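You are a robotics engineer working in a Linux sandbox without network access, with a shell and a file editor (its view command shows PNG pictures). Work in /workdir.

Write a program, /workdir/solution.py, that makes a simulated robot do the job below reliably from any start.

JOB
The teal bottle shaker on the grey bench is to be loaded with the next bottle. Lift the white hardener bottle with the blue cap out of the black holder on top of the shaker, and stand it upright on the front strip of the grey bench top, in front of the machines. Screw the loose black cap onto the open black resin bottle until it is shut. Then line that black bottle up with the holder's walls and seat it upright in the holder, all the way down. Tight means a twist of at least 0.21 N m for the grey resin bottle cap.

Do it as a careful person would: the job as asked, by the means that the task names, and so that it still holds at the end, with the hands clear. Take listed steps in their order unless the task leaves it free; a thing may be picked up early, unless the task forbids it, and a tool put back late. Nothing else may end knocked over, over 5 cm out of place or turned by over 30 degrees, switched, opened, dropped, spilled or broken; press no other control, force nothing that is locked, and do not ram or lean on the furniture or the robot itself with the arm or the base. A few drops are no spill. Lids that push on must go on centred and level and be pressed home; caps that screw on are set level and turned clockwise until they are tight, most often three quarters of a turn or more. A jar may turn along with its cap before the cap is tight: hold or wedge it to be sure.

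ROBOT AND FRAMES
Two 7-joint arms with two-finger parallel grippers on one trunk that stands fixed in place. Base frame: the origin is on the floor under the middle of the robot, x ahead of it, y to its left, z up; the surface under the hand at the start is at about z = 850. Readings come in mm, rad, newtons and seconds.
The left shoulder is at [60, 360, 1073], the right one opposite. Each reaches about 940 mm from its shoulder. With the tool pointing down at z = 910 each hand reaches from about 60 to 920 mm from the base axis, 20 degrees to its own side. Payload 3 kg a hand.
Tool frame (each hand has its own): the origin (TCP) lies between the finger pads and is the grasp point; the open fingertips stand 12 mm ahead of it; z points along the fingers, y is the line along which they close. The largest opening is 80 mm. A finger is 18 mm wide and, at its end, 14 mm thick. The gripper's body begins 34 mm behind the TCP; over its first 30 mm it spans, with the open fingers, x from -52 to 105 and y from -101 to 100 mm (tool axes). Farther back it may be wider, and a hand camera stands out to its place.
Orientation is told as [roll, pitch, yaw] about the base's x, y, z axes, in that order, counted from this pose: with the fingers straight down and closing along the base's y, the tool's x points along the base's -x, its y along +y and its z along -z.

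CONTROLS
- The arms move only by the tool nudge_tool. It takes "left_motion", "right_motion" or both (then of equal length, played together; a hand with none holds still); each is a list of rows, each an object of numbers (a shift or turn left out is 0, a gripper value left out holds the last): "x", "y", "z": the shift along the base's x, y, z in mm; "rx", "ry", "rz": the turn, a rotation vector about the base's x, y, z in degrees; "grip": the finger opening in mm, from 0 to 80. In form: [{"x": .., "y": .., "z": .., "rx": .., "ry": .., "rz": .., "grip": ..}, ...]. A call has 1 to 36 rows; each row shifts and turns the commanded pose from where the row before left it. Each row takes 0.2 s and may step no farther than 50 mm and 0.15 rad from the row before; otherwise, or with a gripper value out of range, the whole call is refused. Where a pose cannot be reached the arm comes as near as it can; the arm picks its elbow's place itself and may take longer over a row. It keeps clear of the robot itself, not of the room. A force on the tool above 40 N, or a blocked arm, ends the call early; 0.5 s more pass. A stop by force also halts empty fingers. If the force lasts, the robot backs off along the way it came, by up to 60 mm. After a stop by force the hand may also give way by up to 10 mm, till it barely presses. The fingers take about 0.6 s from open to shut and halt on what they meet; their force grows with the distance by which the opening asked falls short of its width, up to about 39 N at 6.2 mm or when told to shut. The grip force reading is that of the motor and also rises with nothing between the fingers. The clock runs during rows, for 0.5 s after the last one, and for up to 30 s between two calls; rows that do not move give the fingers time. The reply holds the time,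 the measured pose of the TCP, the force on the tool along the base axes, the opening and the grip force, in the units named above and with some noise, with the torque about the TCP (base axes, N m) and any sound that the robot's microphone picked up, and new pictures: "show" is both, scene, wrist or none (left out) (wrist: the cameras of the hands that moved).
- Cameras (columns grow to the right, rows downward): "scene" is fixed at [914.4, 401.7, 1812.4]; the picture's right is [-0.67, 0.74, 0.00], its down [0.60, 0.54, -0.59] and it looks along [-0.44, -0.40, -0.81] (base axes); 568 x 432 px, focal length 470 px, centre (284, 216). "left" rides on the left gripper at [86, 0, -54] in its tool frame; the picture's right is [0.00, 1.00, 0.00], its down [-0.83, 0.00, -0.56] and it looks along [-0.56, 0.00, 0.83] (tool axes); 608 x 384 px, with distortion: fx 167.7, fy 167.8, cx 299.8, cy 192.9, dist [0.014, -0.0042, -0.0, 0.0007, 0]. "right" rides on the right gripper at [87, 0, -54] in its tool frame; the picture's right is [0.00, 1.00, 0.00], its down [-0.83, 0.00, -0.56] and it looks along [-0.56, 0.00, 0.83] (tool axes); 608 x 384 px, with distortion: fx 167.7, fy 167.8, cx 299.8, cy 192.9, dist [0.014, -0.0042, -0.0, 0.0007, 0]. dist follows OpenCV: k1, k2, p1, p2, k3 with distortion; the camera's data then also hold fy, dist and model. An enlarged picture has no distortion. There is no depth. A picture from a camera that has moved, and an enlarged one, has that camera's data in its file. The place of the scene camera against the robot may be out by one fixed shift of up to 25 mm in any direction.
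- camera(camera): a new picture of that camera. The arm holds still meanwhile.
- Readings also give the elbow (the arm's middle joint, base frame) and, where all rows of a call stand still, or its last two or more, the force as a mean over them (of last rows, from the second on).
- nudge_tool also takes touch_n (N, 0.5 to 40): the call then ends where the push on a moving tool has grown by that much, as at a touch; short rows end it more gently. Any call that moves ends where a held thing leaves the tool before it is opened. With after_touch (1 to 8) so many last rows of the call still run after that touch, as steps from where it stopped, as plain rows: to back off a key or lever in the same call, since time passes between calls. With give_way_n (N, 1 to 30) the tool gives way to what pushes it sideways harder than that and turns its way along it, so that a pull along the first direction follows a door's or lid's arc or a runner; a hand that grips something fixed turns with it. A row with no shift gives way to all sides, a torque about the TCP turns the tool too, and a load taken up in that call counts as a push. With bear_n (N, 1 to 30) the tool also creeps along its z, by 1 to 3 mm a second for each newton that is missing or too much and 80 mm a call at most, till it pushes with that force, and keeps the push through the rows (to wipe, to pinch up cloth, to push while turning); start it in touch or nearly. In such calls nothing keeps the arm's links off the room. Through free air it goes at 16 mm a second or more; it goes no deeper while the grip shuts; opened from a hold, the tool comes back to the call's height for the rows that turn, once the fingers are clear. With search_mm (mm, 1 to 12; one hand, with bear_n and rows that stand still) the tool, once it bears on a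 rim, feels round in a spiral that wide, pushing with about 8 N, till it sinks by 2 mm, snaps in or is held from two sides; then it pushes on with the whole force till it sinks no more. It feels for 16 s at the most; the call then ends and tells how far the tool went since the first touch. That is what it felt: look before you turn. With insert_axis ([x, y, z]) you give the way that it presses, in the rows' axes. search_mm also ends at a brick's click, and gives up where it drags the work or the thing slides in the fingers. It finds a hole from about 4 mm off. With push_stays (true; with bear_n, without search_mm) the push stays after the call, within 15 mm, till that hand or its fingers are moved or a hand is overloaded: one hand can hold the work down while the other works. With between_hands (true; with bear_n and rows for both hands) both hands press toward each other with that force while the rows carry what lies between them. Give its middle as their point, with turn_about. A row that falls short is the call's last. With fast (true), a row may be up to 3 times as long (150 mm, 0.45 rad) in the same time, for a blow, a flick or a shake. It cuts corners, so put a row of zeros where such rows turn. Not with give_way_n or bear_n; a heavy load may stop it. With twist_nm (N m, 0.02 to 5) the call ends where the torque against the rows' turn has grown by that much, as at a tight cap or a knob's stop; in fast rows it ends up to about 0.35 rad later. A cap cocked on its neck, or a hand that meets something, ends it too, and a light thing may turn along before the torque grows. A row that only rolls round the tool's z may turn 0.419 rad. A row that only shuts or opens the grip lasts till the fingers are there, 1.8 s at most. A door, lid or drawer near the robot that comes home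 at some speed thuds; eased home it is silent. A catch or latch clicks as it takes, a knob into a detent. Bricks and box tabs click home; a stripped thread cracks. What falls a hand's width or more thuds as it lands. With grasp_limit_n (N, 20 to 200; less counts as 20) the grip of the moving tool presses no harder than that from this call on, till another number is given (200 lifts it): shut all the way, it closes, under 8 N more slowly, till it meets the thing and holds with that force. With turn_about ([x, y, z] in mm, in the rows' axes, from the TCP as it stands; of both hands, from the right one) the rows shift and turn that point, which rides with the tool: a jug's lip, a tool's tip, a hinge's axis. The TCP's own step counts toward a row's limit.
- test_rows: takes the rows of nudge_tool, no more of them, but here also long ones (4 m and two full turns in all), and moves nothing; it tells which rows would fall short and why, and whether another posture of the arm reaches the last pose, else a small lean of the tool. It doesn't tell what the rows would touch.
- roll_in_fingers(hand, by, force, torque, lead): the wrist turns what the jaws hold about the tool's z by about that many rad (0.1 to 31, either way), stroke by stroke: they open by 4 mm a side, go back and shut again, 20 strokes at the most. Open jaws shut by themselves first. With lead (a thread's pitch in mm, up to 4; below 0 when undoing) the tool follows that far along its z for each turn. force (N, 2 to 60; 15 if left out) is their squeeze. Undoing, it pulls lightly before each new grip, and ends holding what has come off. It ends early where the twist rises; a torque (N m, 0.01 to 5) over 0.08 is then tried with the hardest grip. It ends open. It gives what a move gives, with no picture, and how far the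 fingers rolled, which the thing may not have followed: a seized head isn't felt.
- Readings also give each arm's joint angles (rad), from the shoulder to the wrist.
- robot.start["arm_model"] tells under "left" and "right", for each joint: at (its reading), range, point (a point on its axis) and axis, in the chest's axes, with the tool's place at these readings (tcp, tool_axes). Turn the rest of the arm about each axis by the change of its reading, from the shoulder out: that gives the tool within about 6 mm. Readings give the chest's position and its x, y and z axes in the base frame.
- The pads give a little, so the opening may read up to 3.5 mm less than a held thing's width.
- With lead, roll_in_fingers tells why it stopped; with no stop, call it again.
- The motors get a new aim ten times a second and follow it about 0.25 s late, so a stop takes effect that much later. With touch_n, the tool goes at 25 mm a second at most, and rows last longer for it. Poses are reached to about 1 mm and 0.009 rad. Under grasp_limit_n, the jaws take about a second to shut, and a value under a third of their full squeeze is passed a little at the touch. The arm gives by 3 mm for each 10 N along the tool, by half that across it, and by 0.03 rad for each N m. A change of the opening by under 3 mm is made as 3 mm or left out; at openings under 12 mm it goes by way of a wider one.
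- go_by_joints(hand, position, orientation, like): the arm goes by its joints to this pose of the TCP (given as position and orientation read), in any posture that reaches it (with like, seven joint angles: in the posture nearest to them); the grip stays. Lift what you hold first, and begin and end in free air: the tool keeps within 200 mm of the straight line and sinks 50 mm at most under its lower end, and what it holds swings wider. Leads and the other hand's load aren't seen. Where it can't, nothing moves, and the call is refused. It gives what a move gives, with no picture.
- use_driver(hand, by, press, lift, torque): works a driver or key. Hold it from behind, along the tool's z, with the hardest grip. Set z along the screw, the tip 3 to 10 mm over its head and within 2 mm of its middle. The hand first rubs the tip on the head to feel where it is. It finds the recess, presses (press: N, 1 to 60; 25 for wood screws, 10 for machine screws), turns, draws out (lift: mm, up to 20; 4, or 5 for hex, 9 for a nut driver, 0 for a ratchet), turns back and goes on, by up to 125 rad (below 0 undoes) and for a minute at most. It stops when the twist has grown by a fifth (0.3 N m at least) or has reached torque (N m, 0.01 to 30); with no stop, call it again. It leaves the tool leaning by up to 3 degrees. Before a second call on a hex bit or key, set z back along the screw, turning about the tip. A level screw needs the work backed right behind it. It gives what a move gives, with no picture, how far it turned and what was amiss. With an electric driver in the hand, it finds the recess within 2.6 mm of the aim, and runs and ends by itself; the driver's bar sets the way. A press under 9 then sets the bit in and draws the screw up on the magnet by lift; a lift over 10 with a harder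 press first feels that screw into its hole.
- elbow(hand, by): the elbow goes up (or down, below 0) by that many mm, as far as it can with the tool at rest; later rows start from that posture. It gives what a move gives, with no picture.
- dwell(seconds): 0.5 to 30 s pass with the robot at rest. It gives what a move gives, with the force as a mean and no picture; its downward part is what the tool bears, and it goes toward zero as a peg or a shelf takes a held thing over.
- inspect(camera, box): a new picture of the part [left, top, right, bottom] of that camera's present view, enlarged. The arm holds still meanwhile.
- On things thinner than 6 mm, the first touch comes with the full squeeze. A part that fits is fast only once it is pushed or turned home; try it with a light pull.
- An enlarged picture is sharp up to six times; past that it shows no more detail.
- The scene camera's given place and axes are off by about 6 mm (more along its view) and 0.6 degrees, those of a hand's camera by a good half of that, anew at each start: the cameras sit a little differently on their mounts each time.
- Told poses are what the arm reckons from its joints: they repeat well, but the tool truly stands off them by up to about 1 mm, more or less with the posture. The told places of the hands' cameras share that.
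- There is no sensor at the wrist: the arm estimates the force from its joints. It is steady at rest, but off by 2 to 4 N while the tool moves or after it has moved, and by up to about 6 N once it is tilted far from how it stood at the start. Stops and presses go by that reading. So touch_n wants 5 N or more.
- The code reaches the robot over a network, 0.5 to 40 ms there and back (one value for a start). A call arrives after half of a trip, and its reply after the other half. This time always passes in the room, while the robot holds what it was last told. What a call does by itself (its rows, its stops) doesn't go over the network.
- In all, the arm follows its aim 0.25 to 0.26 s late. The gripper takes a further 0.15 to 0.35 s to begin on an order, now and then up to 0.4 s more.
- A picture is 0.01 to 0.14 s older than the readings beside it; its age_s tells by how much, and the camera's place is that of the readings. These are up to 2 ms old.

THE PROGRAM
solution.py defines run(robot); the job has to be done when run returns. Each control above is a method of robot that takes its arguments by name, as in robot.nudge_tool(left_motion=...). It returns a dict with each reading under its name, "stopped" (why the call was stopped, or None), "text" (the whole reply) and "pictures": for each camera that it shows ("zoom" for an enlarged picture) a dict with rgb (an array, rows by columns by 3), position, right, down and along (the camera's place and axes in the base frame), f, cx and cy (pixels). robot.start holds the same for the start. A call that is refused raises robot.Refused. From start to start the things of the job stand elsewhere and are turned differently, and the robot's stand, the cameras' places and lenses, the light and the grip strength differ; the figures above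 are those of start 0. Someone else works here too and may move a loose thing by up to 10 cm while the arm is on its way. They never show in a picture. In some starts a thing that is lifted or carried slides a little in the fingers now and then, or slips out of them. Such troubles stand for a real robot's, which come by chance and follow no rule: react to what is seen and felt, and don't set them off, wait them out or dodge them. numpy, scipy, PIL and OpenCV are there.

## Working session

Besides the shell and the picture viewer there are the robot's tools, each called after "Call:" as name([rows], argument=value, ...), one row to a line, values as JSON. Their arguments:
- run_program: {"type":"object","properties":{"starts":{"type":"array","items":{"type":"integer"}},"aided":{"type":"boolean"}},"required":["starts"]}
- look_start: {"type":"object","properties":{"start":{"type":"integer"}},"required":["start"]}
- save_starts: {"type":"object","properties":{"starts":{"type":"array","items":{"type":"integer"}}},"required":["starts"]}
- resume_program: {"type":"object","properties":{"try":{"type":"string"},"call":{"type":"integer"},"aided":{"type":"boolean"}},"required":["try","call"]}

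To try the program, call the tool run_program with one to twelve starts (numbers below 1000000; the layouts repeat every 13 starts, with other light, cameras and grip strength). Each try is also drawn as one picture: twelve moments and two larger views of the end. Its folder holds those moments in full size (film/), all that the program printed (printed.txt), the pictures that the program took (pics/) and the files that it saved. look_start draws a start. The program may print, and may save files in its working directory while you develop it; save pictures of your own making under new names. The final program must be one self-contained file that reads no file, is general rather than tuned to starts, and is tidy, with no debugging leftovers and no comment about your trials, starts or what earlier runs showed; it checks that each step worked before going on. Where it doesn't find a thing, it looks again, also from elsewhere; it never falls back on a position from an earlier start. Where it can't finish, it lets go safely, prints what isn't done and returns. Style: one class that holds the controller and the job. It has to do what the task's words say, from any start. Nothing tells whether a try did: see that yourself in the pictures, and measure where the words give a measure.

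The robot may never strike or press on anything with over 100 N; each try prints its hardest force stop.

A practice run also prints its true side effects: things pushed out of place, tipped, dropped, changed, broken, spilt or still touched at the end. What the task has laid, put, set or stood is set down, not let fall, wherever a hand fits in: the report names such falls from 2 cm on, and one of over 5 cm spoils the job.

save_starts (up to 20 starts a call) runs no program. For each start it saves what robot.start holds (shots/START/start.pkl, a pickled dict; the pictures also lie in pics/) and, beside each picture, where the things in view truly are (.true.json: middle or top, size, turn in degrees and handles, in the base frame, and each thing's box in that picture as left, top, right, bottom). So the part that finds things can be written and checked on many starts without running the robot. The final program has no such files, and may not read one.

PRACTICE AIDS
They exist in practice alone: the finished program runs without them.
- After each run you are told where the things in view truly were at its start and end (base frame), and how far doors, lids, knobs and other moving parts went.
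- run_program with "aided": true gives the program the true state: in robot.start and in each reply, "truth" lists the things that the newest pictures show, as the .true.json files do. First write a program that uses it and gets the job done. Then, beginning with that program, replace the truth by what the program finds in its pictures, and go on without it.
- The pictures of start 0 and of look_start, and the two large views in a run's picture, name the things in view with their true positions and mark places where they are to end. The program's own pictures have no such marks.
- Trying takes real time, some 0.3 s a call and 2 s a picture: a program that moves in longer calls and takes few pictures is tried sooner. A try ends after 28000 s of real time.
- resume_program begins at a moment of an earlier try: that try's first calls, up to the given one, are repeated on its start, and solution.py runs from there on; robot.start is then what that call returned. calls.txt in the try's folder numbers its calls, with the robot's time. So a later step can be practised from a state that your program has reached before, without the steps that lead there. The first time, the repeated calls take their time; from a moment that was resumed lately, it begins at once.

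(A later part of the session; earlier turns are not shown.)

```bash
cd /workdir; cat dev/main.py
```

```text
"""Loads the bottle shaker: hardener out, resin bottle capped, lined up and seated.

Lengths are in mm and places in the base frame. Things are found by fitting their outlines to
enlarged pictures of the right hand's camera, whose mount is measured first. The right hand does
the handling; the left one holds the resin bottle while its cap is screwed on.
"""
import warnings
from types import SimpleNamespace

import cv2
import numpy as np
from scipy.ndimage import distance_transform_edt, map_coordinates
from scipy.optimize import least_squares
from scipy.spatial.transform import Rotation

UP = np.array([0.0, 0.0, 1.0])
FINGERS_DOWN = np.diag([-1.0, 1.0, -1.0])
RIGHT_SHOULDER = np.array([60.0, -360.0])
LEFT_PARK = np.array([300.0, 560.0, 1230.0])
LEFT_SIDE_POSTURE = [1.6, -0.1, -0.6, 2.45, -2.2, 1.1, -0.65]
OPEN = 80

BENCH_Z = 850.0
HOLDER_FLOOR_Z = BENCH_Z + 96
TRAVEL_Z = BENCH_Z + 335        # a bottle that hangs from the hand clears the machines
LOOK_Z = BENCH_Z + 380
BLUE_CAP_RISE = 131             # from the hardener's foot to the rim of its cap
STRIP_MIDDLE = 80               # from the bench's front edge
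LABEL_HALF_ANGLE = 76           # degrees
TIGHT_NM = 0.4
ATTEMPTS = 4


# ---------------------------------------------------------------- shapes

def solid(name, profile, colour="black", hold=0.0, support=0.45, unseen=(0, 0), square=False):
    """An upright solid from its (height, radius) profile; a square one has half widths.

    hold is the height at which it is gripped, support the share of its outline that a picture
    has to bear out, and unseen the heights between which a label or a wall may hide the outline."""
    z, r = np.array(profile, float).T
    levels = np.union1d(z, np.arange(z[0], z[-1], 1.0))
    return SimpleNamespace(name=name, key_z=z, key_r=r, z=levels, r=np.interp(levels, z, r),
                           height=z[-1], radius=r.max(), colour=colour, hold=hold,
                           support=support, unseen=unseen, square=square)


CAP_PROFILE = [(0, 19.9), (17.5, 20), (19, 19.7), (20, 18.4)]
BODY_PROFILE = [(0, 33), (1.2, 34.5), (4, 35.9), (110, 35.9), (114, 35.4), (120, 33.1),
                (145.4, 17.3), (145.6, 19.9), (147.6, 19.9), (147.8, 16.9)]
OPEN_PROFILE = BODY_PROFILE + [(167.3, 16.9), (168, 16.2)]
SHUT_PROFILE = BODY_PROFILE + [(151.8, 16.9)] + [(152 + z, r) for z, r in CAP_PROFILE]
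BLACK_CAP = solid("the black cap", CAP_PROFILE, hold=15, support=0.7)
BLUE_CAP = solid("the hardener", [(-4.6, 19.9), (17.5, 20.2), (19.2, 19.8), (20.2, 19)], "blue", 10)
OPEN_BOTTLE = solid("the resin bottle", OPEN_PROFILE, unseen=(12, 112))
SHUT_BOTTLE = solid("the resin bottle", SHUT_PROFILE, hold=162, unseen=(12, 112))
SEATED_BOTTLE = solid("the resin bottle", SHUT_PROFILE, hold=162, unseen=(-1, 112))
HOLDER = solid("the holder", [(-1, 50.5), (2.1, 50.5), (2.2, 47.7), (52.4, 47.7)], square=True)


def section(shape, count):
    """Points round a slice of unit radius (or half width)."""
    angle = np.arange(count) * 2 * np.pi / count
    ring = np.column_stack([np.cos(angle), np.sin(angle)])
    return ring / np.abs(ring).max(axis=1, keepdims=True) if shape.square else ring


def slices(shape, foot, axes):
    """Rings of points round the shape at the heights of its profile."""
    ring = section(shape, 48)
    return np.array([foot + np.column_stack([ring * r, np.full(len(ring), z)]) @ axes.T
                     for z, r in zip(shape.key_z, shape.key_r)])


# ---------------------------------------------------------------- geometry

def level(place, z):
    return np.array([place[0], place[1], z], float)


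def apart(one, other):
    """The level distance between two places."""
    return float(np.hypot(one[0] - other[0], one[1] - other[1]))


def bearing(vector):
    return float(np.degrees(np.arctan2(vector[1], vector[0])))


def turned(yaw):
    return Rotation.from_euler("z", yaw, degrees=True).as_matrix()


def tilt(axes):
    return float(np.degrees(np.arccos(np.clip(axes[2, 2], -1, 1))))


def tool(yaw, lean=0.0):
    """Tool axes with the fingers down, leaning forward toward the bearing yaw (degrees)."""
    return Rotation.from_euler("yz", [-lean, yaw], degrees=True).as_matrix() @ FINGERS_DOWN


def outward(place):
    """The bearing from the right shoulder: the hand reaches farthest leaning that way."""
    return bearing(place[:2] - RIGHT_SHOULDER)


def to_quarter_turn(angle):
    """The least turn (degrees) that brings the angle to a multiple of 90."""
    return 45 - (angle + 45) % 90


def clear_yaw(place, obstacles):
    """The yaw that keeps an upright hand at place clear of round (x, y, radius) obstacles."""
    def merit(yaw):
        local = (obstacles[:, :2] - place[:2]) @ turned(yaw)[:2, :2]
        beyond = np.maximum(np.maximum(local - [52, 101], [-110, -101] - local), 0)
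        gap = np.min(np.linalg.norm(beyond, axis=1) - obstacles[:, 2])
        return min(gap, 35) - abs(yaw - 80) / 30

    return max(range(-50, 190, 10), key=merit)


# ---------------------------------------------------------------- pictures

def make_view(picture, mount):
    """A picture with its camera; mount corrects the camera's place (mm) and axes (rad)."""
    axes = np.column_stack([picture["right"], picture["down"], picture["along"]])
    axes = Rotation.from_matrix(axes).as_matrix()
    return SimpleNamespace(
        picture=picture, rgb=picture["rgb"],
        origin=np.asarray(picture["position"]) + axes @ mount[:3],
        axes=axes @ Rotation.from_rotvec(mount[3:]).as_matrix(),
        focal=np.array([picture["f"], picture.get("fy", picture["f"])]),
        centre=np.array([picture["cx"], picture["cy"]]) - 0.5,
        size=np.array(picture["rgb"].shape[1::-1]), dist=picture.get("dist"))


def project(view, points):
    """Pixels of base-frame points; those out of the lens's field land far outside."""
    local = (np.asarray(points, float) - view.origin) @ view.axes
    depth = np.maximum(local[..., 2], 1e-3)
    x, y = local[..., 0] / depth, local[..., 1] / depth
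    if view.dist is not None:
        k1, k2, p1, p2, k3 = view.dist
        near = x * x + y * y < 6
        r2 = np.where(near, x * x + y * y, 0)
        gain = 1 + r2 * (k1 + r2 * (k2 + r2 * k3))
        x, y = (x * gain + near * (2 * p1 * x * y + p2 * (r2 + 2 * x * x)),
                y * gain + near * (2 * p2 * x * y + p1 * (r2 + 2 * y * y)))
    return np.clip(np.stack([x, y], -1) * view.focal + view.centre, -2e4, 2e4)


def in_picture(view, pixels, margin=0):
    return np.all((pixels >= margin) & (pixels <= view.size - 1 - margin), axis=-1)


def sample(image, pixels):
    """Bilinear values of a one-channel image."""
    return map_coordinates(image.astype(np.float32), [pixels[..., 1], pixels[..., 0]],
                           order=1, mode="nearest")


def likeness(rgb, colour):
    """An image that is high on the colour and low on its surroundings."""
    red, green, blue = np.moveaxis(rgb.astype(np.float32), -1, 0)
    if colour == "blue":
        return 2 * np.clip((blue - (red + green) / 2) / (blue + 20), 0, 1)
    return -np.log(np.maximum(np.maximum(red, green), blue) + 12)


def grid(centre, span, step):
    """Places on a level square round centre, indexed by x and y."""
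    offsets = np.arange(-span, span + step / 2, step)
    x, y = np.meshgrid(offsets, offsets, indexing="ij")
    return centre + np.dstack([x, y, np.zeros_like(x)])


def outline_scores(view, shape, places, margin):
    """For each foot place, how well the picture shows the round, upright shape there (0 to 1)."""
    ring = section(shape, 16)
    drop = view.origin[2] - places[0, 2]
    scale = drop / (drop - shape.key_z)
    offset = places[:, :2] - view.origin[:2]
    # Seen on the plane of its foot, the shape is a row of scaled slices.
    outer = np.argmax(((offset @ ring.T)[..., None] + shape.key_r) * scale, axis=-1)
    rim = (offset[:, None] + ring * shape.key_r[outer][..., None]) * scale[outer][..., None]
    rim = np.concatenate([rim, (rim + np.roll(rim, 1, axis=1)) / 2], axis=1)
    normal = np.concatenate([ring, (ring + np.roll(ring, 1, axis=0)) / 2])
    image = likeness(view.rgb, shape.colour)

    def values(flat):
        heights = np.full(flat.shape[:2], places[0, 2])
        pixels = project(view, np.dstack([flat + view.origin[:2], heights]))
        return sample(image, pixels), in_picture(view, pixels)

    inside, _ = values(rim - margin * normal)
    outside, seen = values(rim + margin * normal)
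    core, _ = values((offset[:, None] + 10 * ring[::2]) * drop / (drop - 0.8 * shape.height))
    edge = np.clip((inside - outside) / 0.6, 0, 1) * seen
    filled = np.clip((core - np.median(outside, axis=1, keepdims=True)) / 0.6, 0, 1)
    return edge.mean(axis=1) * (0.5 + 0.5 * filled.mean(axis=1))


def likely_places(view, shape, near, span):
    """Up to three foot places for the shape, level with near and within span of it, best first."""
    places = grid(near, span, 4.0).reshape(-1, 3)
    scores = outline_scores(view, shape, places, 5.0)
    found = []
    for _ in range(3):
        place = places[np.argmax(scores)]
        close = grid(place, 6, 1.0).reshape(-1, 3)
        fine = outline_scores(view, shape, close, 3.0)
        found.append((fine.max(), close[np.argmax(fine)]))
        scores = np.where(np.linalg.norm(places - place, axis=1) < 30, 0, scores)
    return [place for score, place in sorted(found, key=lambda pair: -pair[0]) if score > 0.3]


def ray_gaps(view, shape, foot, axes, pixels):
    """By how many mm the rays through pixels of an enlarged picture miss each slice."""
    rays = np.column_stack([(pixels - view.centre) / view.focal, np.ones(len(pixels))])
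    rays = rays @ view.axes.T @ axes
    eye = (view.origin - foot) @ axes
    length = (shape.z - eye[2]) / rays[:, 2:]
    x, y = eye[0] + length * rays[:, :1], eye[1] + length * rays[:, 1:2]
    return (np.maximum(np.abs(x), np.abs(y)) if shape.square else np.hypot(x, y)) - shape.r


def outline(view, shape, foot, axes):
    """Evenly spread pixels on the outline that the shape would have."""
    mask = np.zeros(view.size[::-1], np.uint8)
    rings = np.round(project(view, slices(shape, foot, axes))).astype(np.int32)
    for lower, upper in zip(rings, rings[1:]):
        cv2.fillConvexPoly(mask, cv2.convexHull(np.vstack([lower, upper])), 1)
    contours, _ = cv2.findContours(mask, cv2.RETR_EXTERNAL, cv2.CHAIN_APPROX_NONE)
    pixels = np.vstack([contour[:, 0] for contour in contours] + [np.zeros((0, 2))])
    pixels = pixels[::max(1, len(pixels) // 200)]
    heights = shape.z[np.argmin(ray_gaps(view, shape, foot, axes, pixels), axis=1)]
    return pixels[(heights <= shape.unseen[0]) | (heights >= shape.unseen[1])]


def find_edges(view, shape, foot, axes, reach):
    """The picture's edges within reach (mm) of the shape's outline."""
    pixels = outline(view, shape, foot, axes)
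    total = max(len(pixels), 1)
    pixels = pixels[in_picture(view, pixels, 3)]
    slope = np.column_stack([ray_gaps(view, shape, foot, axes, pixels + step).min(axis=1)
                             - ray_gaps(view, shape, foot, axes, pixels - step).min(axis=1)
                             for step in np.eye(2) / 2])
    steepness = np.maximum(np.linalg.norm(slope, axis=1), 1e-3)
    normal = slope / steepness[:, None]
    pixel_size = np.linalg.norm(foot + UP * shape.height / 2 - view.origin) / view.focal[0]
    half = int(max(reach / pixel_size, 4)) + 3
    along = np.arange(-half, half + 1)
    lines = pixels[:, None] + along[:, None] * normal[:, None]
    smooth = cv2.GaussianBlur(view.rgb.astype(np.float32), (0, 0), 1.0)
    values = sample(likeness(smooth, shape.colour), lines)
    step = (values[:, :-4] - values[:, 4:]) * in_picture(view, lines[:, 2:-2], 2)
    peak = np.argmax(step * np.exp(-0.5 * (along[2:-2] / half) ** 2), axis=1)
    clear = step[np.arange(len(pixels)), peak] > 0.2
    # The edge itself lies at the centre of the fall in the plain, not the logarithmic, picture.
    plain = -smooth.mean(axis=2) if shape.colour == "black" else smooth[..., 2] - smooth[..., 0]
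    fall = np.maximum(-np.gradient(sample(plain, lines), axis=1), 0) ** 2
    fall *= np.abs(along - along[peak + 2][:, None]) <= 3
    shift = fall @ along / np.maximum(fall.sum(axis=1), 1e-6)
    return SimpleNamespace(pixels=(pixels + shift[:, None] * normal)[clear], total=total,
                           weight=(pixel_size / steepness)[clear])


def misfit(view, shape, foot, axes, edges):
    """How far (mm, across the line of sight) each edge lies outside the shape's outline."""
    return ray_gaps(view, shape, foot, axes, edges.pixels).min(axis=1) * edges.weight


def soften(error):
    """Residuals whose squares follow Cauchy's loss, so that stray edges count for little."""
    return np.sign(error) * np.sqrt(np.log1p(error ** 2)) / 3


def fit(view, shape, foot, axes, slack, reach):
    """The pose of the shape that fits an enlarged picture.

    slack is how far (mm, rad) the given pose may be off, along and about its own axes."""
    slack = np.array(slack, float)
    pivot = UP * shape.hold

    def pose(change):
        new_axes = axes @ Rotation.from_rotvec(change[3:] * slack[3:]).as_matrix()
        return foot + axes @ (pivot + change[:3] * slack[:3]) - new_axes @ pivot, new_axes

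    def residuals(change, edges, scale):
        return np.r_[soften(misfit(view, shape, *pose(change), edges) / scale), change]

    change = np.zeros(6)
    for span in (reach, reach / 2, 1.5, 1.0):
        edges = find_edges(view, shape, *pose(change), span)
        change = least_squares(residuals, change, args=(edges, span / 4), max_nfev=25).x
    foot, axes = pose(change)
    support = np.sum(np.abs(misfit(view, shape, foot, axes, edges)) < 0.7) / edges.total
    return SimpleNamespace(shape=shape, foot=foot, axes=axes, view=view, edges=edges,
                           support=support)


def calibrate(things):
    """The camera mount under which the sightings of each thing on the bench agree.

    things holds a list of fits for each thing. Also gives the worst sighting's misfit (mm)."""
    spread = np.array([3, 3, 4, 0.005, 0.005, 0.005])

    def errors(unknown):
        return [misfit(make_view(seen.view.picture, unknown[:6] * spread), seen.shape,
                       level(place, BENCH_Z), np.eye(3), seen.edges)
                for place, sightings in zip(unknown[6:].reshape(-1, 2), things)
                for seen in sightings]

    def residuals(unknown, scale):
        return np.r_[soften(np.concatenate(errors(unknown)) / scale), unknown[:6]]

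    places = [np.median([seen.foot[:2] for seen in sightings], axis=0) for sightings in things]
    unknown = np.r_[np.zeros(6), np.ravel(places)]
    for scale in (2.0, 0.5):
        unknown = least_squares(residuals, unknown, args=(scale,), max_nfev=25).x
    return unknown[:6] * spread, max(np.median(np.abs(error)) for error in errors(unknown))


def label_bearing(bottle):
    """The bearing of the resin bottle's label, from an end of its pink band; None if none shows."""
< truncated lines 329-467 >
...make_view(picture["pictures"]["zoom"], self.mount), shape, foot, axes,
                   slack, reach)

    def locate(self, shape, near, span=130):
        """The thing standing upright within span of near (0: right there); None if not seen."""
        view = self.look()
        for place in likely_places(view, shape, near, span) if span else [near]:
            seen = self.measure(shape, place, view=view)
            if (seen and seen.support > shape.support and tilt(seen.axes) < 6
                    and abs(seen.foot[2] - near[2]) < 8):
                return seen
        return None

    def look_from(self, place, yaw):
        """Points the camera at a place from above, along the bearing yaw."""
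        offset = (place - 60 * turned(yaw)[:, 0])[:2] - RIGHT_SHOULDER
        offset *= min(1, 650 / np.linalg.norm(offset))
        self.travel(level(RIGHT_SHOULDER + offset, LOOK_Z), tool(yaw, 20))

    def find(self, shape, near, span=130):
        """Looks for the thing from here, then from other sides and farther afield."""
        seen = self.locate(shape, near, span)
        for yaw in (outward(near), 100, -40):
            if seen is None:
                self.look_from(near, yaw)
                seen = self.locate(shape, near, max(span, 260))
        if seen is None:
            raise RuntimeError(f"{shape.name} is nowhere to be seen standing upright")
        return seen

    def in_hand(self, shape):
        """The offset from the TCP to the foot of the held thing, and the thing's axes."""
        across = self.rotation()[:, 1]
        axes = turned(bearing(across) - 90)
        foot = self.position() - shape.hold * UP
        seen = self.measure(shape, foot, axes, slack=(4, 0.3, 2, 0, 0.03, 0))
        if seen is None or seen.support < 0.25:
            return foot - self.position(), axes
        if tilt(seen.axes) < 2.5 and abs(seen.foot[2] - foot[2]) < 2:
            # It has not slid, and with height and tilt known its offset comes out sharper.
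            seen = fit(seen.view, shape, foot, axes, (4, 0.3, 0, 0, 0, 0), 4.0)
        return seen.foot - self.position(), seen.axes

    # ---- handling

    def pick(self, shape, foot, orient):
        """Takes a thing by its cap with the tool axes orient(foot), and lifts it."""
        for _ in range(ATTEMPTS):
            rotation = orient(foot)
            hover = foot + shape.hold * UP - 45 * rotation[:, 2]
            self.travel(hover, rotation)
            seen = self.locate(shape, foot, 0)
            if seen is not None and apart(seen.foot, foot) < 6:
                break
            self.rise()
            foot = self.find(shape, foot).foot
        else:
            raise RuntimeError(f"{shape.name} does not stay where it was seen")
        self.move(level(seen.foot, foot[2] + shape.hold), rotation, step=8, touch_n=10)
        self.grip(0)
        if not self.holding():
            raise RuntimeError(f"the fingers missed {shape.name}")
        self.taken_at = self.position(), rotation
        self.move(self.position() + 20 * UP, rotation, step=8)
        self.rise()

    def put_down(self, position, rotation):
        """Lowers the load at a TCP position until it stands, and lets go."""
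        self.travel(level(position, TRAVEL_Z), rotation)
        self.move(position + 75 * UP, rotation, step=20)
        if not self.lower_to_touch(85) or abs(self.position()[2] - position[2]) > 8:
            raise RuntimeError("the load did not come to rest at the expected height")
        self.release()
        self.move(self.position() - 45 * rotation[:, 2], rotation, step=12)

    def release(self):
        self.taken_at = None
        self.grip(OPEN)

    def stand_by(self):
        """Takes the right hand out of the left one's way, with the resin bottle in its view."""
        self.travel(level(self.bottle + [0, -120, 0], TRAVEL_Z), tool(90, 20))

    def hold_bottle(self):
        """Takes the resin bottle from the side with the left hand; the right one watches."""
        rotation = tool(-10, 90) @ np.diag([-1.0, -1.0, 1.0])
        for _ in range(ATTEMPTS):
            self.stand_by()
            seen = self.locate(self.bottle_shape(), self.bottle)
            if seen is None or apart(seen.foot, self.bottle) > 15:
                self.withdraw_left()
                self.bottle = level(self.find(self.bottle_shape(), self.bottle).foot, BENCH_Z)
                continue
            self.bottle = level(seen.foot, BENCH_Z)
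            grasp = self.bottle + 60 * UP - 6 * rotation[:, 2]
            if self.left_hold is None:
                self.swing_left(grasp + [-100, 60, 200], rotation, LEFT_SIDE_POSTURE)
                self.left_hold = grasp, rotation
                self.move(grasp - 100 * rotation[:, 2] + 60 * UP, rotation, 25, "left")
                self.move(grasp - 70 * rotation[:, 2], rotation, 20, "left")
                continue
            self.left_hold = grasp, rotation
            self.move(grasp - 55 * rotation[:, 2], rotation, 15, "left")
            self.move(grasp, rotation, 8, "left", touch_n=10)
            if not 64 < self.grip(0, "left") < 76:
                raise RuntimeError("the left hand missed the resin bottle")
            return
        raise RuntimeError("the resin bottle does not stay where it was seen")

    def withdraw_left(self):
        """Backs the left hand off the bottle, and lifts it before it swings over the bench."""
        if self.left_hold is None:
            return
        grasp, rotation = self.left_hold
        self.grip(OPEN, "left")
        if self.position("left")[2] < grasp[2] + 30:
            self.move(grasp - 70 * rotation[:, 2], rotation, 12, "left")
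            self.move(grasp - 100 * rotation[:, 2] + 60 * UP, rotation, 20, "left")
        self.move(grasp + [-100, 60, 200], rotation, 25, "left")
        self.swing_left(LEFT_PARK, FINGERS_DOWN, self.left_parked)
        self.left_hold = None

    def bottle_shape(self):
        return SHUT_BOTTLE if self.cap_on_neck else OPEN_BOTTLE

    def recover(self):
        """Puts back whatever is held and takes both hands clear."""
        if not self.holding():
            self.taken_at = None
        if self.taken_at is None:
            self.release()
            self.call("dwell", seconds=1.5)
        self.rise()
        self.withdraw_left()
        if self.taken_at is not None:
            position, rotation = self.taken_at
            self.travel(position + 75 * UP, rotation)
            self.lower_to_touch(85)
            self.release()
            self.rise()

    # ---- the job

    def survey(self):
        """Finds the resin bottle and its cap, and measures the camera's mount on them."""
        self.move(LEFT_PARK, hand="left")
        self.left_parked = list(self.now["left_joint angles"])
        self.release()
        self.bottle = level(self.find(OPEN_BOTTLE, np.array([600, -150, BENCH_Z]), 320).foot, BENCH_Z)
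        self.cap = level(self.find(BLACK_CAP, self.bottle, 280).foot, BENCH_Z)
        middle = level((self.bottle + self.cap) / 2, BENCH_Z + 280)
        things = {"cap": [], "bottle": []}
        for yaw, lean in ((150, 0), (75, 0), (0, 0), (10, 25)):
            self.travel(middle - 2 * lean * turned(yaw)[:, 0], tool(yaw, lean))
            things["cap"].append(self.locate(BLACK_CAP, self.cap, 20))
            things["bottle"].append(self.locate(OPEN_BOTTLE, self.bottle, 20))
        things = [[seen for seen in sightings if seen] for sightings in things.values()]
        if min(map(len, things)) < 2 or sum(map(len, things)) < 5:
            raise RuntimeError("too few sightings to measure the camera's mount")
        mount, worst = calibrate(things)
        if worst > 1.0:
            raise RuntimeError("the sightings of the cap and the bottle do not agree")
        self.mount = mount

    def choose_spot(self):
        """A free place on the front strip, to the left of the resin bottle."""
        for along, yaw in ((300, 45), (300, 70), (420, 50)):
            near = self.bottle + [0, along, 0]
            self.look_from(near, yaw)
            spot = free_spot(self.look(), near, [self.bottle, self.cap])
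            if spot is not None:
                return spot
        raise RuntimeError("no free place shows on the front strip")

    def unload_hardener(self):
        if self.hardener is None:
            near = level(self.bottle + [200, 0, 0], HOLDER_FLOOR_Z + BLUE_CAP_RISE)
            self.look_from(near - [100, 0, 0], outward(near))
            self.hardener = level(self.find(BLUE_CAP, near, 260).foot, near[2])
            self.holder = level(self.hardener, HOLDER_FLOOR_Z)
        spot = self.choose_spot()
        self.look_from(self.hardener, outward(self.hardener))
        foot = level(self.find(BLUE_CAP, self.hardener).foot, self.hardener[2])
        self.pick(BLUE_CAP, foot, lambda place: tool(outward(place), 40))
        standing = spot + BLUE_CAP_RISE * UP
        self.put_down(standing + BLUE_CAP.hold * UP, tool(outward(spot), 40))
        self.hardener = standing
        if apart(self.find(BLUE_CAP, standing, 40).foot, spot) > 20:
            raise RuntimeError("the hardener does not stand where it was put")

    def cap_grip(self, cap):
        """Upright tool axes for the loose cap that keep the hand off the bottle and the shaker."""
        self.travel(level(cap, BENCH_Z + 280), tool(90))
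        self.bottle = level(self.find(OPEN_BOTTLE, self.bottle).foot, BENCH_Z)
        shaker_front = [[self.holder[0] - 90, self.holder[1] + y, 10] for y in range(-90, 91, 30)]
        obstacles = np.array([[*self.bottle[:2], OPEN_BOTTLE.radius]] + shaker_front)
        return tool(clear_yaw(cap, obstacles))

    def set_cap_on_neck(self):
        """Slides the held cap onto the neck of the held bottle and leaves it there."""
        rotation = tool(90)
        self.travel(level(self.bottle, BENCH_Z + 235), rotation)
        bottle = self.measure(OPEN_BOTTLE, self.bottle, slack=(5, 5, 0, 0.01, 0.01, 0), reach=4)
        if bottle is None or bottle.support < 0.3:
            raise RuntimeError("the bottle's neck is not to be seen")
        mouth = bottle.foot + OPEN_BOTTLE.height * bottle.axes[:, 2]
        offset, axes = self.in_hand(BLACK_CAP)
        if tilt(axes) > 6:
            raise RuntimeError("the cap sits askew in the fingers")
        for height in (20, 8):
            self.move(mouth - offset + height * UP, rotation, step=10)

        def sunk():
            return 8 < mouth[2] - (self.position() + offset)[2] < 20

        self.lower_to_touch(30)
        if not sunk():
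            self.rows("right", [{}, {}], bear_n=8, search_mm=5)
        if not sunk():
            raise RuntimeError("the cap did not slide onto the neck")
        self.bottle = level(self.position() + offset, BENCH_Z)
        self.cap_on_neck = True
        self.release()

    def screw_cap(self):
        """Turns the cap on the held bottle clockwise, and proves its twist at the wrist."""
        self.travel(self.bottle + (SHUT_BOTTLE.hold + 7) * UP, tool(90))
        for _ in range(2):
            reply = self.call("roll_in_fingers", hand="right", by=9, force=20, torque=0.35, lead=3)
            if reply["stopped"]:
                break
        self.grip(0)
        if not self.holding():
            raise RuntimeError("the cap is not between the fingers")
        stopped = self.rows("right", [{"rz": -1.5}] * 24, twist_nm=TIGHT_NM)
        self.release()
        if "torque" not in (stopped or ""):
            raise RuntimeError("the cap did not get tight")

    def shut_bottle(self):
        if not self.cap_on_neck:
            self.look_from(self.cap, 60)
            self.cap = level(self.find(BLACK_CAP, self.cap).foot, BENCH_Z)
            self.pick(BLACK_CAP, self.cap, self.cap_grip)
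            self.cap = level(self.taken_at[0], BENCH_Z)
        self.hold_bottle()
        if not self.cap_on_neck:
            self.set_cap_on_neck()
        self.screw_cap()
        self.stand_by()
        self.withdraw_left()

    def lined_up_grip(self, foot, seat_yaw, walls):
        """Tool axes for the bottle such that it is square to the walls when they have seat_yaw."""
        for yaw in (20, 110, -50):
            self.travel(level(foot - 70 * turned(yaw)[:, 0], foot[2] + 225), tool(yaw, 10))
            seen = self.locate(SHUT_BOTTLE, foot, 0)
            label = seen and label_bearing(seen)
            if label is not None:
                return tool(seat_yaw - to_quarter_turn(label - walls), 35)
        raise RuntimeError("the resin bottle's label is not to be seen")

    def seat_bottle(self):
        yaw = outward(self.holder)
        self.travel(level(self.holder - 50 * turned(yaw)[:, 0], HOLDER_FLOOR_Z + 210), tool(yaw, 20))
        holder = self.measure(HOLDER, self.holder, slack=(15, 15, 1, 0, 0, 0.1), reach=14)
        if holder is None or holder.support < 0.6:
            raise RuntimeError("the holder is not to be seen empty")
        self.holder, walls = level(holder.foot, HOLDER_FLOOR_Z), bearing(holder.axes[:, 0])
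        self.look_from(self.bottle, 20)
        self.bottle = level(self.find(SHUT_BOTTLE, self.bottle).foot, BENCH_Z)
        self.pick(SHUT_BOTTLE, self.bottle, lambda foot: self.lined_up_grip(foot, yaw, walls))
        self.bottle = level(self.taken_at[0], BENCH_Z)
        self.travel(level(self.holder - [150, 0, 0], TRAVEL_Z), tool(yaw, 35))
        offset, axes = self.in_hand(SHUT_BOTTLE)
        upright = Rotation.align_vectors([UP], [axes[:, 2]])[0].as_matrix()
        self.put_down(self.holder - upright @ offset, upright @ self.rotation())
        seen = self.locate(SEATED_BOTTLE, self.holder, 0)
        if seen is None or tilt(seen.axes) > 4 or abs(seen.foot[2] - HOLDER_FLOOR_Z) > 4:
            raise RuntimeError("the resin bottle is not upright on the holder's floor")
        self.rise()

    def run(self):
        steps = [("find the resin bottle and its cap", self.survey),
                 ("stand the hardener on the front strip", self.unload_hardener),
                 ("screw the cap onto the resin bottle", self.shut_bottle),
                 ("seat the resin bottle in the holder", self.seat_bottle)]
        for index, (name, step) in enumerate(steps):
            if not self.attempt(name, step):
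                print("Not done:", "; ".join(rest for rest, _ in steps[index:]))
                return
        print("The shaker is loaded.")

    def attempt(self, name, step):
        for _ in range(ATTEMPTS):
            try:
                step()
                return True
            except (RuntimeError, self.robot.Refused) as trouble:
                print(f"Could not {name}: {trouble}")
            try:
                self.recover()
            except (RuntimeError, self.robot.Refused) as trouble:
                print(f"Could not take the hands clear: {trouble}")
        return False


def run(robot):
    ShakerLoader(robot).run()
```

```bash
cd /workdir; cat dev/tail.py; cat dev/mk.sh; cat dev/sum.py; ls dev runs
```

```text
# ======== dev logging (not part of the final program)
import pickle, inspect as _insp, time as _time
_out=open('log.txt','w'); _n=[0]; _me=[None]; _truth={}; _calls=[0]
_NAMES={'the black cap':'grey resin bottle cap','the hardener':'hardener bottle cap','the resin bottle':'grey resin bottle','the holder':'bottle shaker holder'}
np.set_printoptions(precision=1,suppress=True,linewidth=200)
def _where():
    return '>'.join(f.function for f in reversed(_insp.stack(0)[2:]) if f.function in vars(ShakerLoader) and f.function not in('run','attempt','call','rows','measure','move'))
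def _log(*a): print(f"[{_calls[0]} {_me[0].now['time_s']:.0f}s]",*a,file=_out,flush=True)
_print=print
def print(*a,**k):
    _print(*a,**k)
    if 'file' not in k: _log('PRINT',*a)
_fit=fit
def fit(view,shape,foot,axes,slack,reach):
    r=_fit(view,shape,foot,axes,slack,reach); _n[0]+=1
    t=_truth.get(_NAMES[shape.name]); e=''
    if t:
        c=np.array(t['centre'],float); c[2]=t.get('foot_top_z',[946])[0]; e=f"err {r.foot-c} ttilt {t.get('tilt')}"
    w=_where()
    _log(f"fit{_n[0]} {w} {shape.name[4:]} {r.foot} d0 {r.foot-foot} tilt {tilt(r.axes):.1f} sup {r.support:.2f}",e)
    pickle.dump(dict(pic=view.picture,mount=_me[0].mount,shape=vars(shape),foot0=foot,axes0=axes,slack=slack,reach=reach,foot=r.foot,axes=r.axes,truth=t,where=w,tcp=_me[0].position(),wide=_me[0].wide),open(f'f{_n[0]:03d}.pkl','wb'))
    return r
_cal=calibrate
def calibrate(things):
    m,w=_cal(things); _log('mount',m[:3],np.degrees(m[3:]).round(2).tolist(),'worst %.2f'%w,[len(t) for t in things]); return m,w
_lab=label_bearing
def label_bearing(b):
    r=_lab(b); t=_truth.get('grey resin bottle'); _log('label',r,t and t['yaw']-90); return r
_fs=free_spot
def free_spot(view,near,avoid):
    r=_fs(view,near,avoid); t=_truth.get('resin bench front edge'); _log('spot',r,t and t['top']); pickle.dump(dict(pic=view.picture,mount=_me[0].mount,near=near,avoid=avoid),open(f'spot{_calls[0]}.pkl','wb')); return r
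_call=ShakerLoader.call; _last={}
def _call2(self,control,**k):
    _me[0]=self; _calls[0]+=1
    r=_call(self,control,**k)
    if control=='camera': self.wide=r['pictures']['right']
    for t in r.get('truth') or []:
        _truth[t['name']]=t
        if t['name'] in('grey resin bottle','grey resin bottle cap','hardener bottle') and self.taken_at is None:
            c=np.array(t['centre'])
            if t['name'] in _last and np.abs(c-_last[t['name']]).max()>3: _log('NOW',t['name'],c,'was',_last[t['name']],'tilt',t['tilt'])
            _last[t['name']]=c
    ex=[l[:110] for l in r['text'].split('\n') if l and not l.startswith(('left_','right_','chest','time')) and 'joints allow' not in l and control not in('camera','inspect')]
    if ex: _log(control,_where(),self.position(),'w',self.now['right_grip_width'],ex)
    return r
ShakerLoader.call=_call2
#!/bin/bash
cd /workdir; if [ "$1" = final ]; then cp dev/main.py solution.py; else cat dev/main.py dev/tail.py > solution.py; fi; python -m py_compile solution.py && python -m pyflakes solution.py 2>/dev/null; rm -rf __pycache__; wc -l solution.py
import sys,glob,re
runs=sys.argv[1:] or [sorted(glob.glob('/workdir/runs/*'))[-1].split('/')[-1][:3]]
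for pat in runs:
  for run in sorted(glob.glob(f'/workdir/runs/{pat}*')):
    print('==',run.split('/')[-1]); sup=[]
    for l in open(run+'/log.txt'):
        l=l.rstrip(); m=re.match(r'\[(\d+) \S+\] fit(\d+) (\S+) (.*?) \[.*tilt (\S+) sup (\S+)\s*(?:err \[(.*?)\])?',l)
        if m:
            w=m[3].split('>'); w=[a for a in w if a not in('find','locate')][-1]
            err=max(map(abs,map(float,m[7].split()))) if m[7] else 0
            s=f"{'' if sup and sup[-1][0]==w else w[:9]+':'}{m[4].split()[-1][0]}{m[6][1:] if m[6][0]=='0' else '1'}"+(f'(#{m[2]} e{err:.0f})' if err>2.5 and w!='survey' or err>8 else '')+(f'(#{m[2]} t{m[5]})' if float(m[5])>1.5 else '')
            sup.append((w,s))
        elif 'the force on the tool changed' in l:
            m=re.search(r'(\w+)>lower_to_touch \[(.*?)\]',l)
            sup.append(('',f'<{m[2].split()[2]}>' if m else '<<'+l[:100]+'>>'))
        elif 'torque grew' in l: sup.append(('','<twist '+re.search(r'row \d+',l)[0]+'>'))
        elif 'fingers rolled' in l: sup.append(('','<'+re.search(r'rolled: \S+',l)[0][:-2]+(' tight>' if 'rose to the torque' in l else l[-120:]+'>')))
        elif ' NOW ' in l and ('hardener' in l and ' 924.] was' in l and '1020.]' in l or '1015.] was' in l or '1012.] was' in l or '1030.] was' in l or '1108.] was' in l): pass
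        elif 'mount' in l and 'worst' in l: sup.append(('','{'+l[l.index('worst'):]+'}'))
        elif '] label ' in l: sup.append(('','{'+' '.join(a[:6] for a in l.split()[2:])+'}'))
        elif '] spot ' in l: sup.append(('','{'+l[l.index('spot'):]+'}'))
        else: sup.append(('','\n  '+l[:230]+'\n '))
    print(' ',' '.join(s for _,s in sup))
dev:
base.py
e1.py
e2.py
e3.py
e4.py
e5.py
e6.py
e7.py
e8.py
e9.py
fv.py
kin.py
main.py
meas.py
mk.sh
out.sh
prof.pkl
prof.py
sheet.py
sum.py
t1.py
t2.py
t3.py
t4.py
t5.py
t6.py
tail.py
vis.py

runs:
002_start4
003_start1
004_start0
005_start8
006_start8
007_start8
008_start1
008_start11
008_start12
008_start2
008_start3
008_start5
009_start104
009_start108
009_start110
009_start111
009_start112
009_start113
009_start114
010_start114
010_start12
010_start5
010_start7
011_start7
012_start7
013_start114
013_start7
```

```bash
cd /workdir; sed -n 326,470p dev/main.py
```

```text
def label_bearing(bottle):
    """The bearing of the resin bottle's label, from an end of its pink band; None if none shows."""
    angles = bearing(bottle.view.origin - bottle.foot) + np.arange(-62, 63)
    ring = bottle.shape.radius * np.array([turned(angle)[:, 0] for angle in angles])
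    band = bottle.foot + ring + np.arange(72, 86, 2)[:, None, None] * bottle.axes[:, 2]
    pixels = project(bottle.view, band)
    red, green = (sample(bottle.view.rgb[..., channel], pixels).mean(axis=0) for channel in (0, 1))
    window = np.r_[np.ones(6), 0, -np.ones(6)] / 6
    rise = np.convolve(np.log(red + 10), window, "valid")
    pinker = np.convolve((red - green) / (red + 10), window, "valid")
    strength = np.abs(rise) * (pinker * np.sign(rise) > 0.08)
    end = np.argmax(strength)
    if strength[end] < 0.5 or end in (0, len(strength) - 1):
        return None
    return angles[end + 6] + np.sign(rise[end]) * LABEL_HALF_ANGLE


def free_spot(view, near, avoid):
    """A free place on the bench's front strip, away from the places to avoid; None if none shows.

    near lies on the bench, in the part that is searched. Bare bench shows no edges."""
    step = 2.0
    places = grid(near, 200, step)
    pixels = project(view, places)
    grey = sample(np.log(cv2.GaussianBlur(view.rgb, (0, 0), 0.8).mean(axis=2) + 15), pixels)
    slope_x, slope_y = np.gradient(cv2.GaussianBlur(grey, (0, 0), 1.0))
    seen = in_picture(view, pixels, 4)
    across = ((np.abs(slope_x) > 0.03) & seen).mean(axis=1) > 0.6
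    fronts = places[across & (places[:, 0, 0] < near[0]), 0, 0]
    if not len(fronts):
        return None
    room = step * distance_transform_edt(np.pad(seen & (np.hypot(slope_x, slope_y) < 0.04), 1))
    good = (room[1:-1, 1:-1] > 65) & (np.abs(places[..., 0] - fronts.max() - STRIP_MIDDLE) < 3)
    for place in avoid:
        good &= np.linalg.norm(places[..., :2] - place[:2], axis=-1) > 200
    return min(places[good], key=lambda place: apart(place, RIGHT_SHOULDER), default=None)


# ---------------------------------------------------------------- the robot

class ShakerLoader:
    """The controller and the job. A step that goes wrong raises RuntimeError and is tried anew."""

    def __init__(self, robot):
        self.robot = robot
        self.now = dict(robot.start)
        self.mount = np.zeros(6)
        self.cap = self.bottle = self.hardener = self.holder = None     # foot places
        self.taken_at = None        # the pose in which the right hand took what it holds
        self.left_hold = None       # the left hand's pose at the bottle, while it is out there
        self.left_parked = None     # its joint angles when parked
        self.cap_on_neck = False

    # ---- moving

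    def call(self, control, **arguments):
        reply = getattr(self.robot, control)(**arguments)
        self.now.update(reply)
        return reply

    def rows(self, hand, rows, **options):
        """Plays rows and tells why they were stopped, if they were."""
        stopped = self.call("nudge_tool", **{f"{hand}_motion": rows}, **options)["stopped"]
        if hand == "right" and self.taken_at is not None and not self.holding():
            raise RuntimeError("the load slipped out of the fingers")
        return stopped

    def position(self, hand="right"):
        return np.array(self.now[f"{hand}_position"], float)

    def rotation(self, hand="right"):
        angles = self.now[f"{hand}_orientation"]
        return Rotation.from_euler("xyz", angles).as_matrix() @ FINGERS_DOWN

    def holding(self):
        return 30 < self.now["right_grip_width"] < 46

    def grip(self, opening, hand="right"):
        self.rows(hand, [{"grip": opening}, {}, {}])
        return self.now[f"{hand}_grip_width"]

    def move(self, position, rotation=None, step=35, hand="right", **options):
        """A straight move in rows of at most step mm, checked for arrival."""
        rotation = self.rotation(hand) if rotation is None else rotation
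        for _ in range(3):
            shift = position - self.position(hand)
            turn = Rotation.from_matrix(rotation @ self.rotation(hand).T).as_rotvec()
            count = int(max(np.linalg.norm(shift) / step, np.linalg.norm(turn) / 0.12)) + 1
            values = np.r_[shift, np.degrees(turn)] / count
            row = dict(zip(("x", "y", "z", "rx", "ry", "rz"), values.tolist()))
            stopped = self.rows(hand, [row] * min(count, 35) + [{}], **options)
            if stopped:
                raise RuntimeError(f"the {hand} hand was {stopped}")
            left_over = Rotation.from_matrix(rotation @ self.rotation(hand).T).magnitude()
            if np.linalg.norm(position - self.position(hand)) < 2.5 and left_over < 0.025:
                return
        raise RuntimeError(f"the {hand} hand did not get to {np.round(position)}")

    def rise(self):
        if self.position()[2] < TRAVEL_Z - 5:
            self.move(level(self.position(), TRAVEL_Z), step=25)

    def travel(self, position, rotation):
        """Takes the right hand over the top of everything to a pose."""
        turn = Rotation.from_matrix(rotation @ self.rotation().T).magnitude()
        if apart(position, self.position()) > 25 or turn > 0.2:
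            self.rise()
            self.move(level(position, max(position[2], TRAVEL_Z)), rotation, step=30)
        self.move(position, rotation, step=25)

    def swing_left(self, position, rotation, posture):
        with warnings.catch_warnings():
            warnings.simplefilter("ignore")     # a level tool has no unique roll and yaw
            angles = Rotation.from_matrix(rotation @ FINGERS_DOWN.T).as_euler("xyz")
        self.call("go_by_joints", hand="left", position=position.tolist(),
                  orientation=angles.tolist(), like=posture)
        if np.linalg.norm(position - self.position("left")) > 10:
            raise RuntimeError("the left arm did not finish its swing")

    def lower_to_touch(self, depth):
        """Lowers the right hand gently by up to depth; tells whether it met something."""
        return bool(self.rows("right", [{"z": -2.5}] * min(int(depth / 2.5) + 1, 36), touch_n=6))

    # ---- seeing

    def look(self):
        return make_view(self.call("camera", camera="right")["pictures"]["right"], self.mount)

    def measure(self, shape, foot, axes=np.eye(3), slack=(15, 15, 1.5, 0.02, 0.02, 0),
                reach=6.0, view=None):
        """Fits the shape to an enlarged picture of where it is expected; None if out of sight."""
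        view = view or self.look()
        pixels = project(view, slices(shape, foot, axes)).reshape(-1, 2)
        pixels = pixels[in_picture(view, pixels)]
        if len(pixels) < 48:
            return None
        middle = (pixels.min(axis=0) + pixels.max(axis=0)) / 2
        half = np.maximum(np.ptp(pixels, axis=0) * 0.55 + 8, view.size / 12)
        box = np.r_[np.maximum(middle - half, 0), np.minimum(middle + half, view.size)]
        picture = self.call("inspect", camera="right", box=[int(edge) for edge in box])
        return fit(make_view(picture["pictures"]["zoom"], self.mount), shape, foot, axes,
                   slack, reach)

    def locate(self, shape, near, span=130):
        """The thing standing upright within span of near (0: right there); None if not seen."""
```

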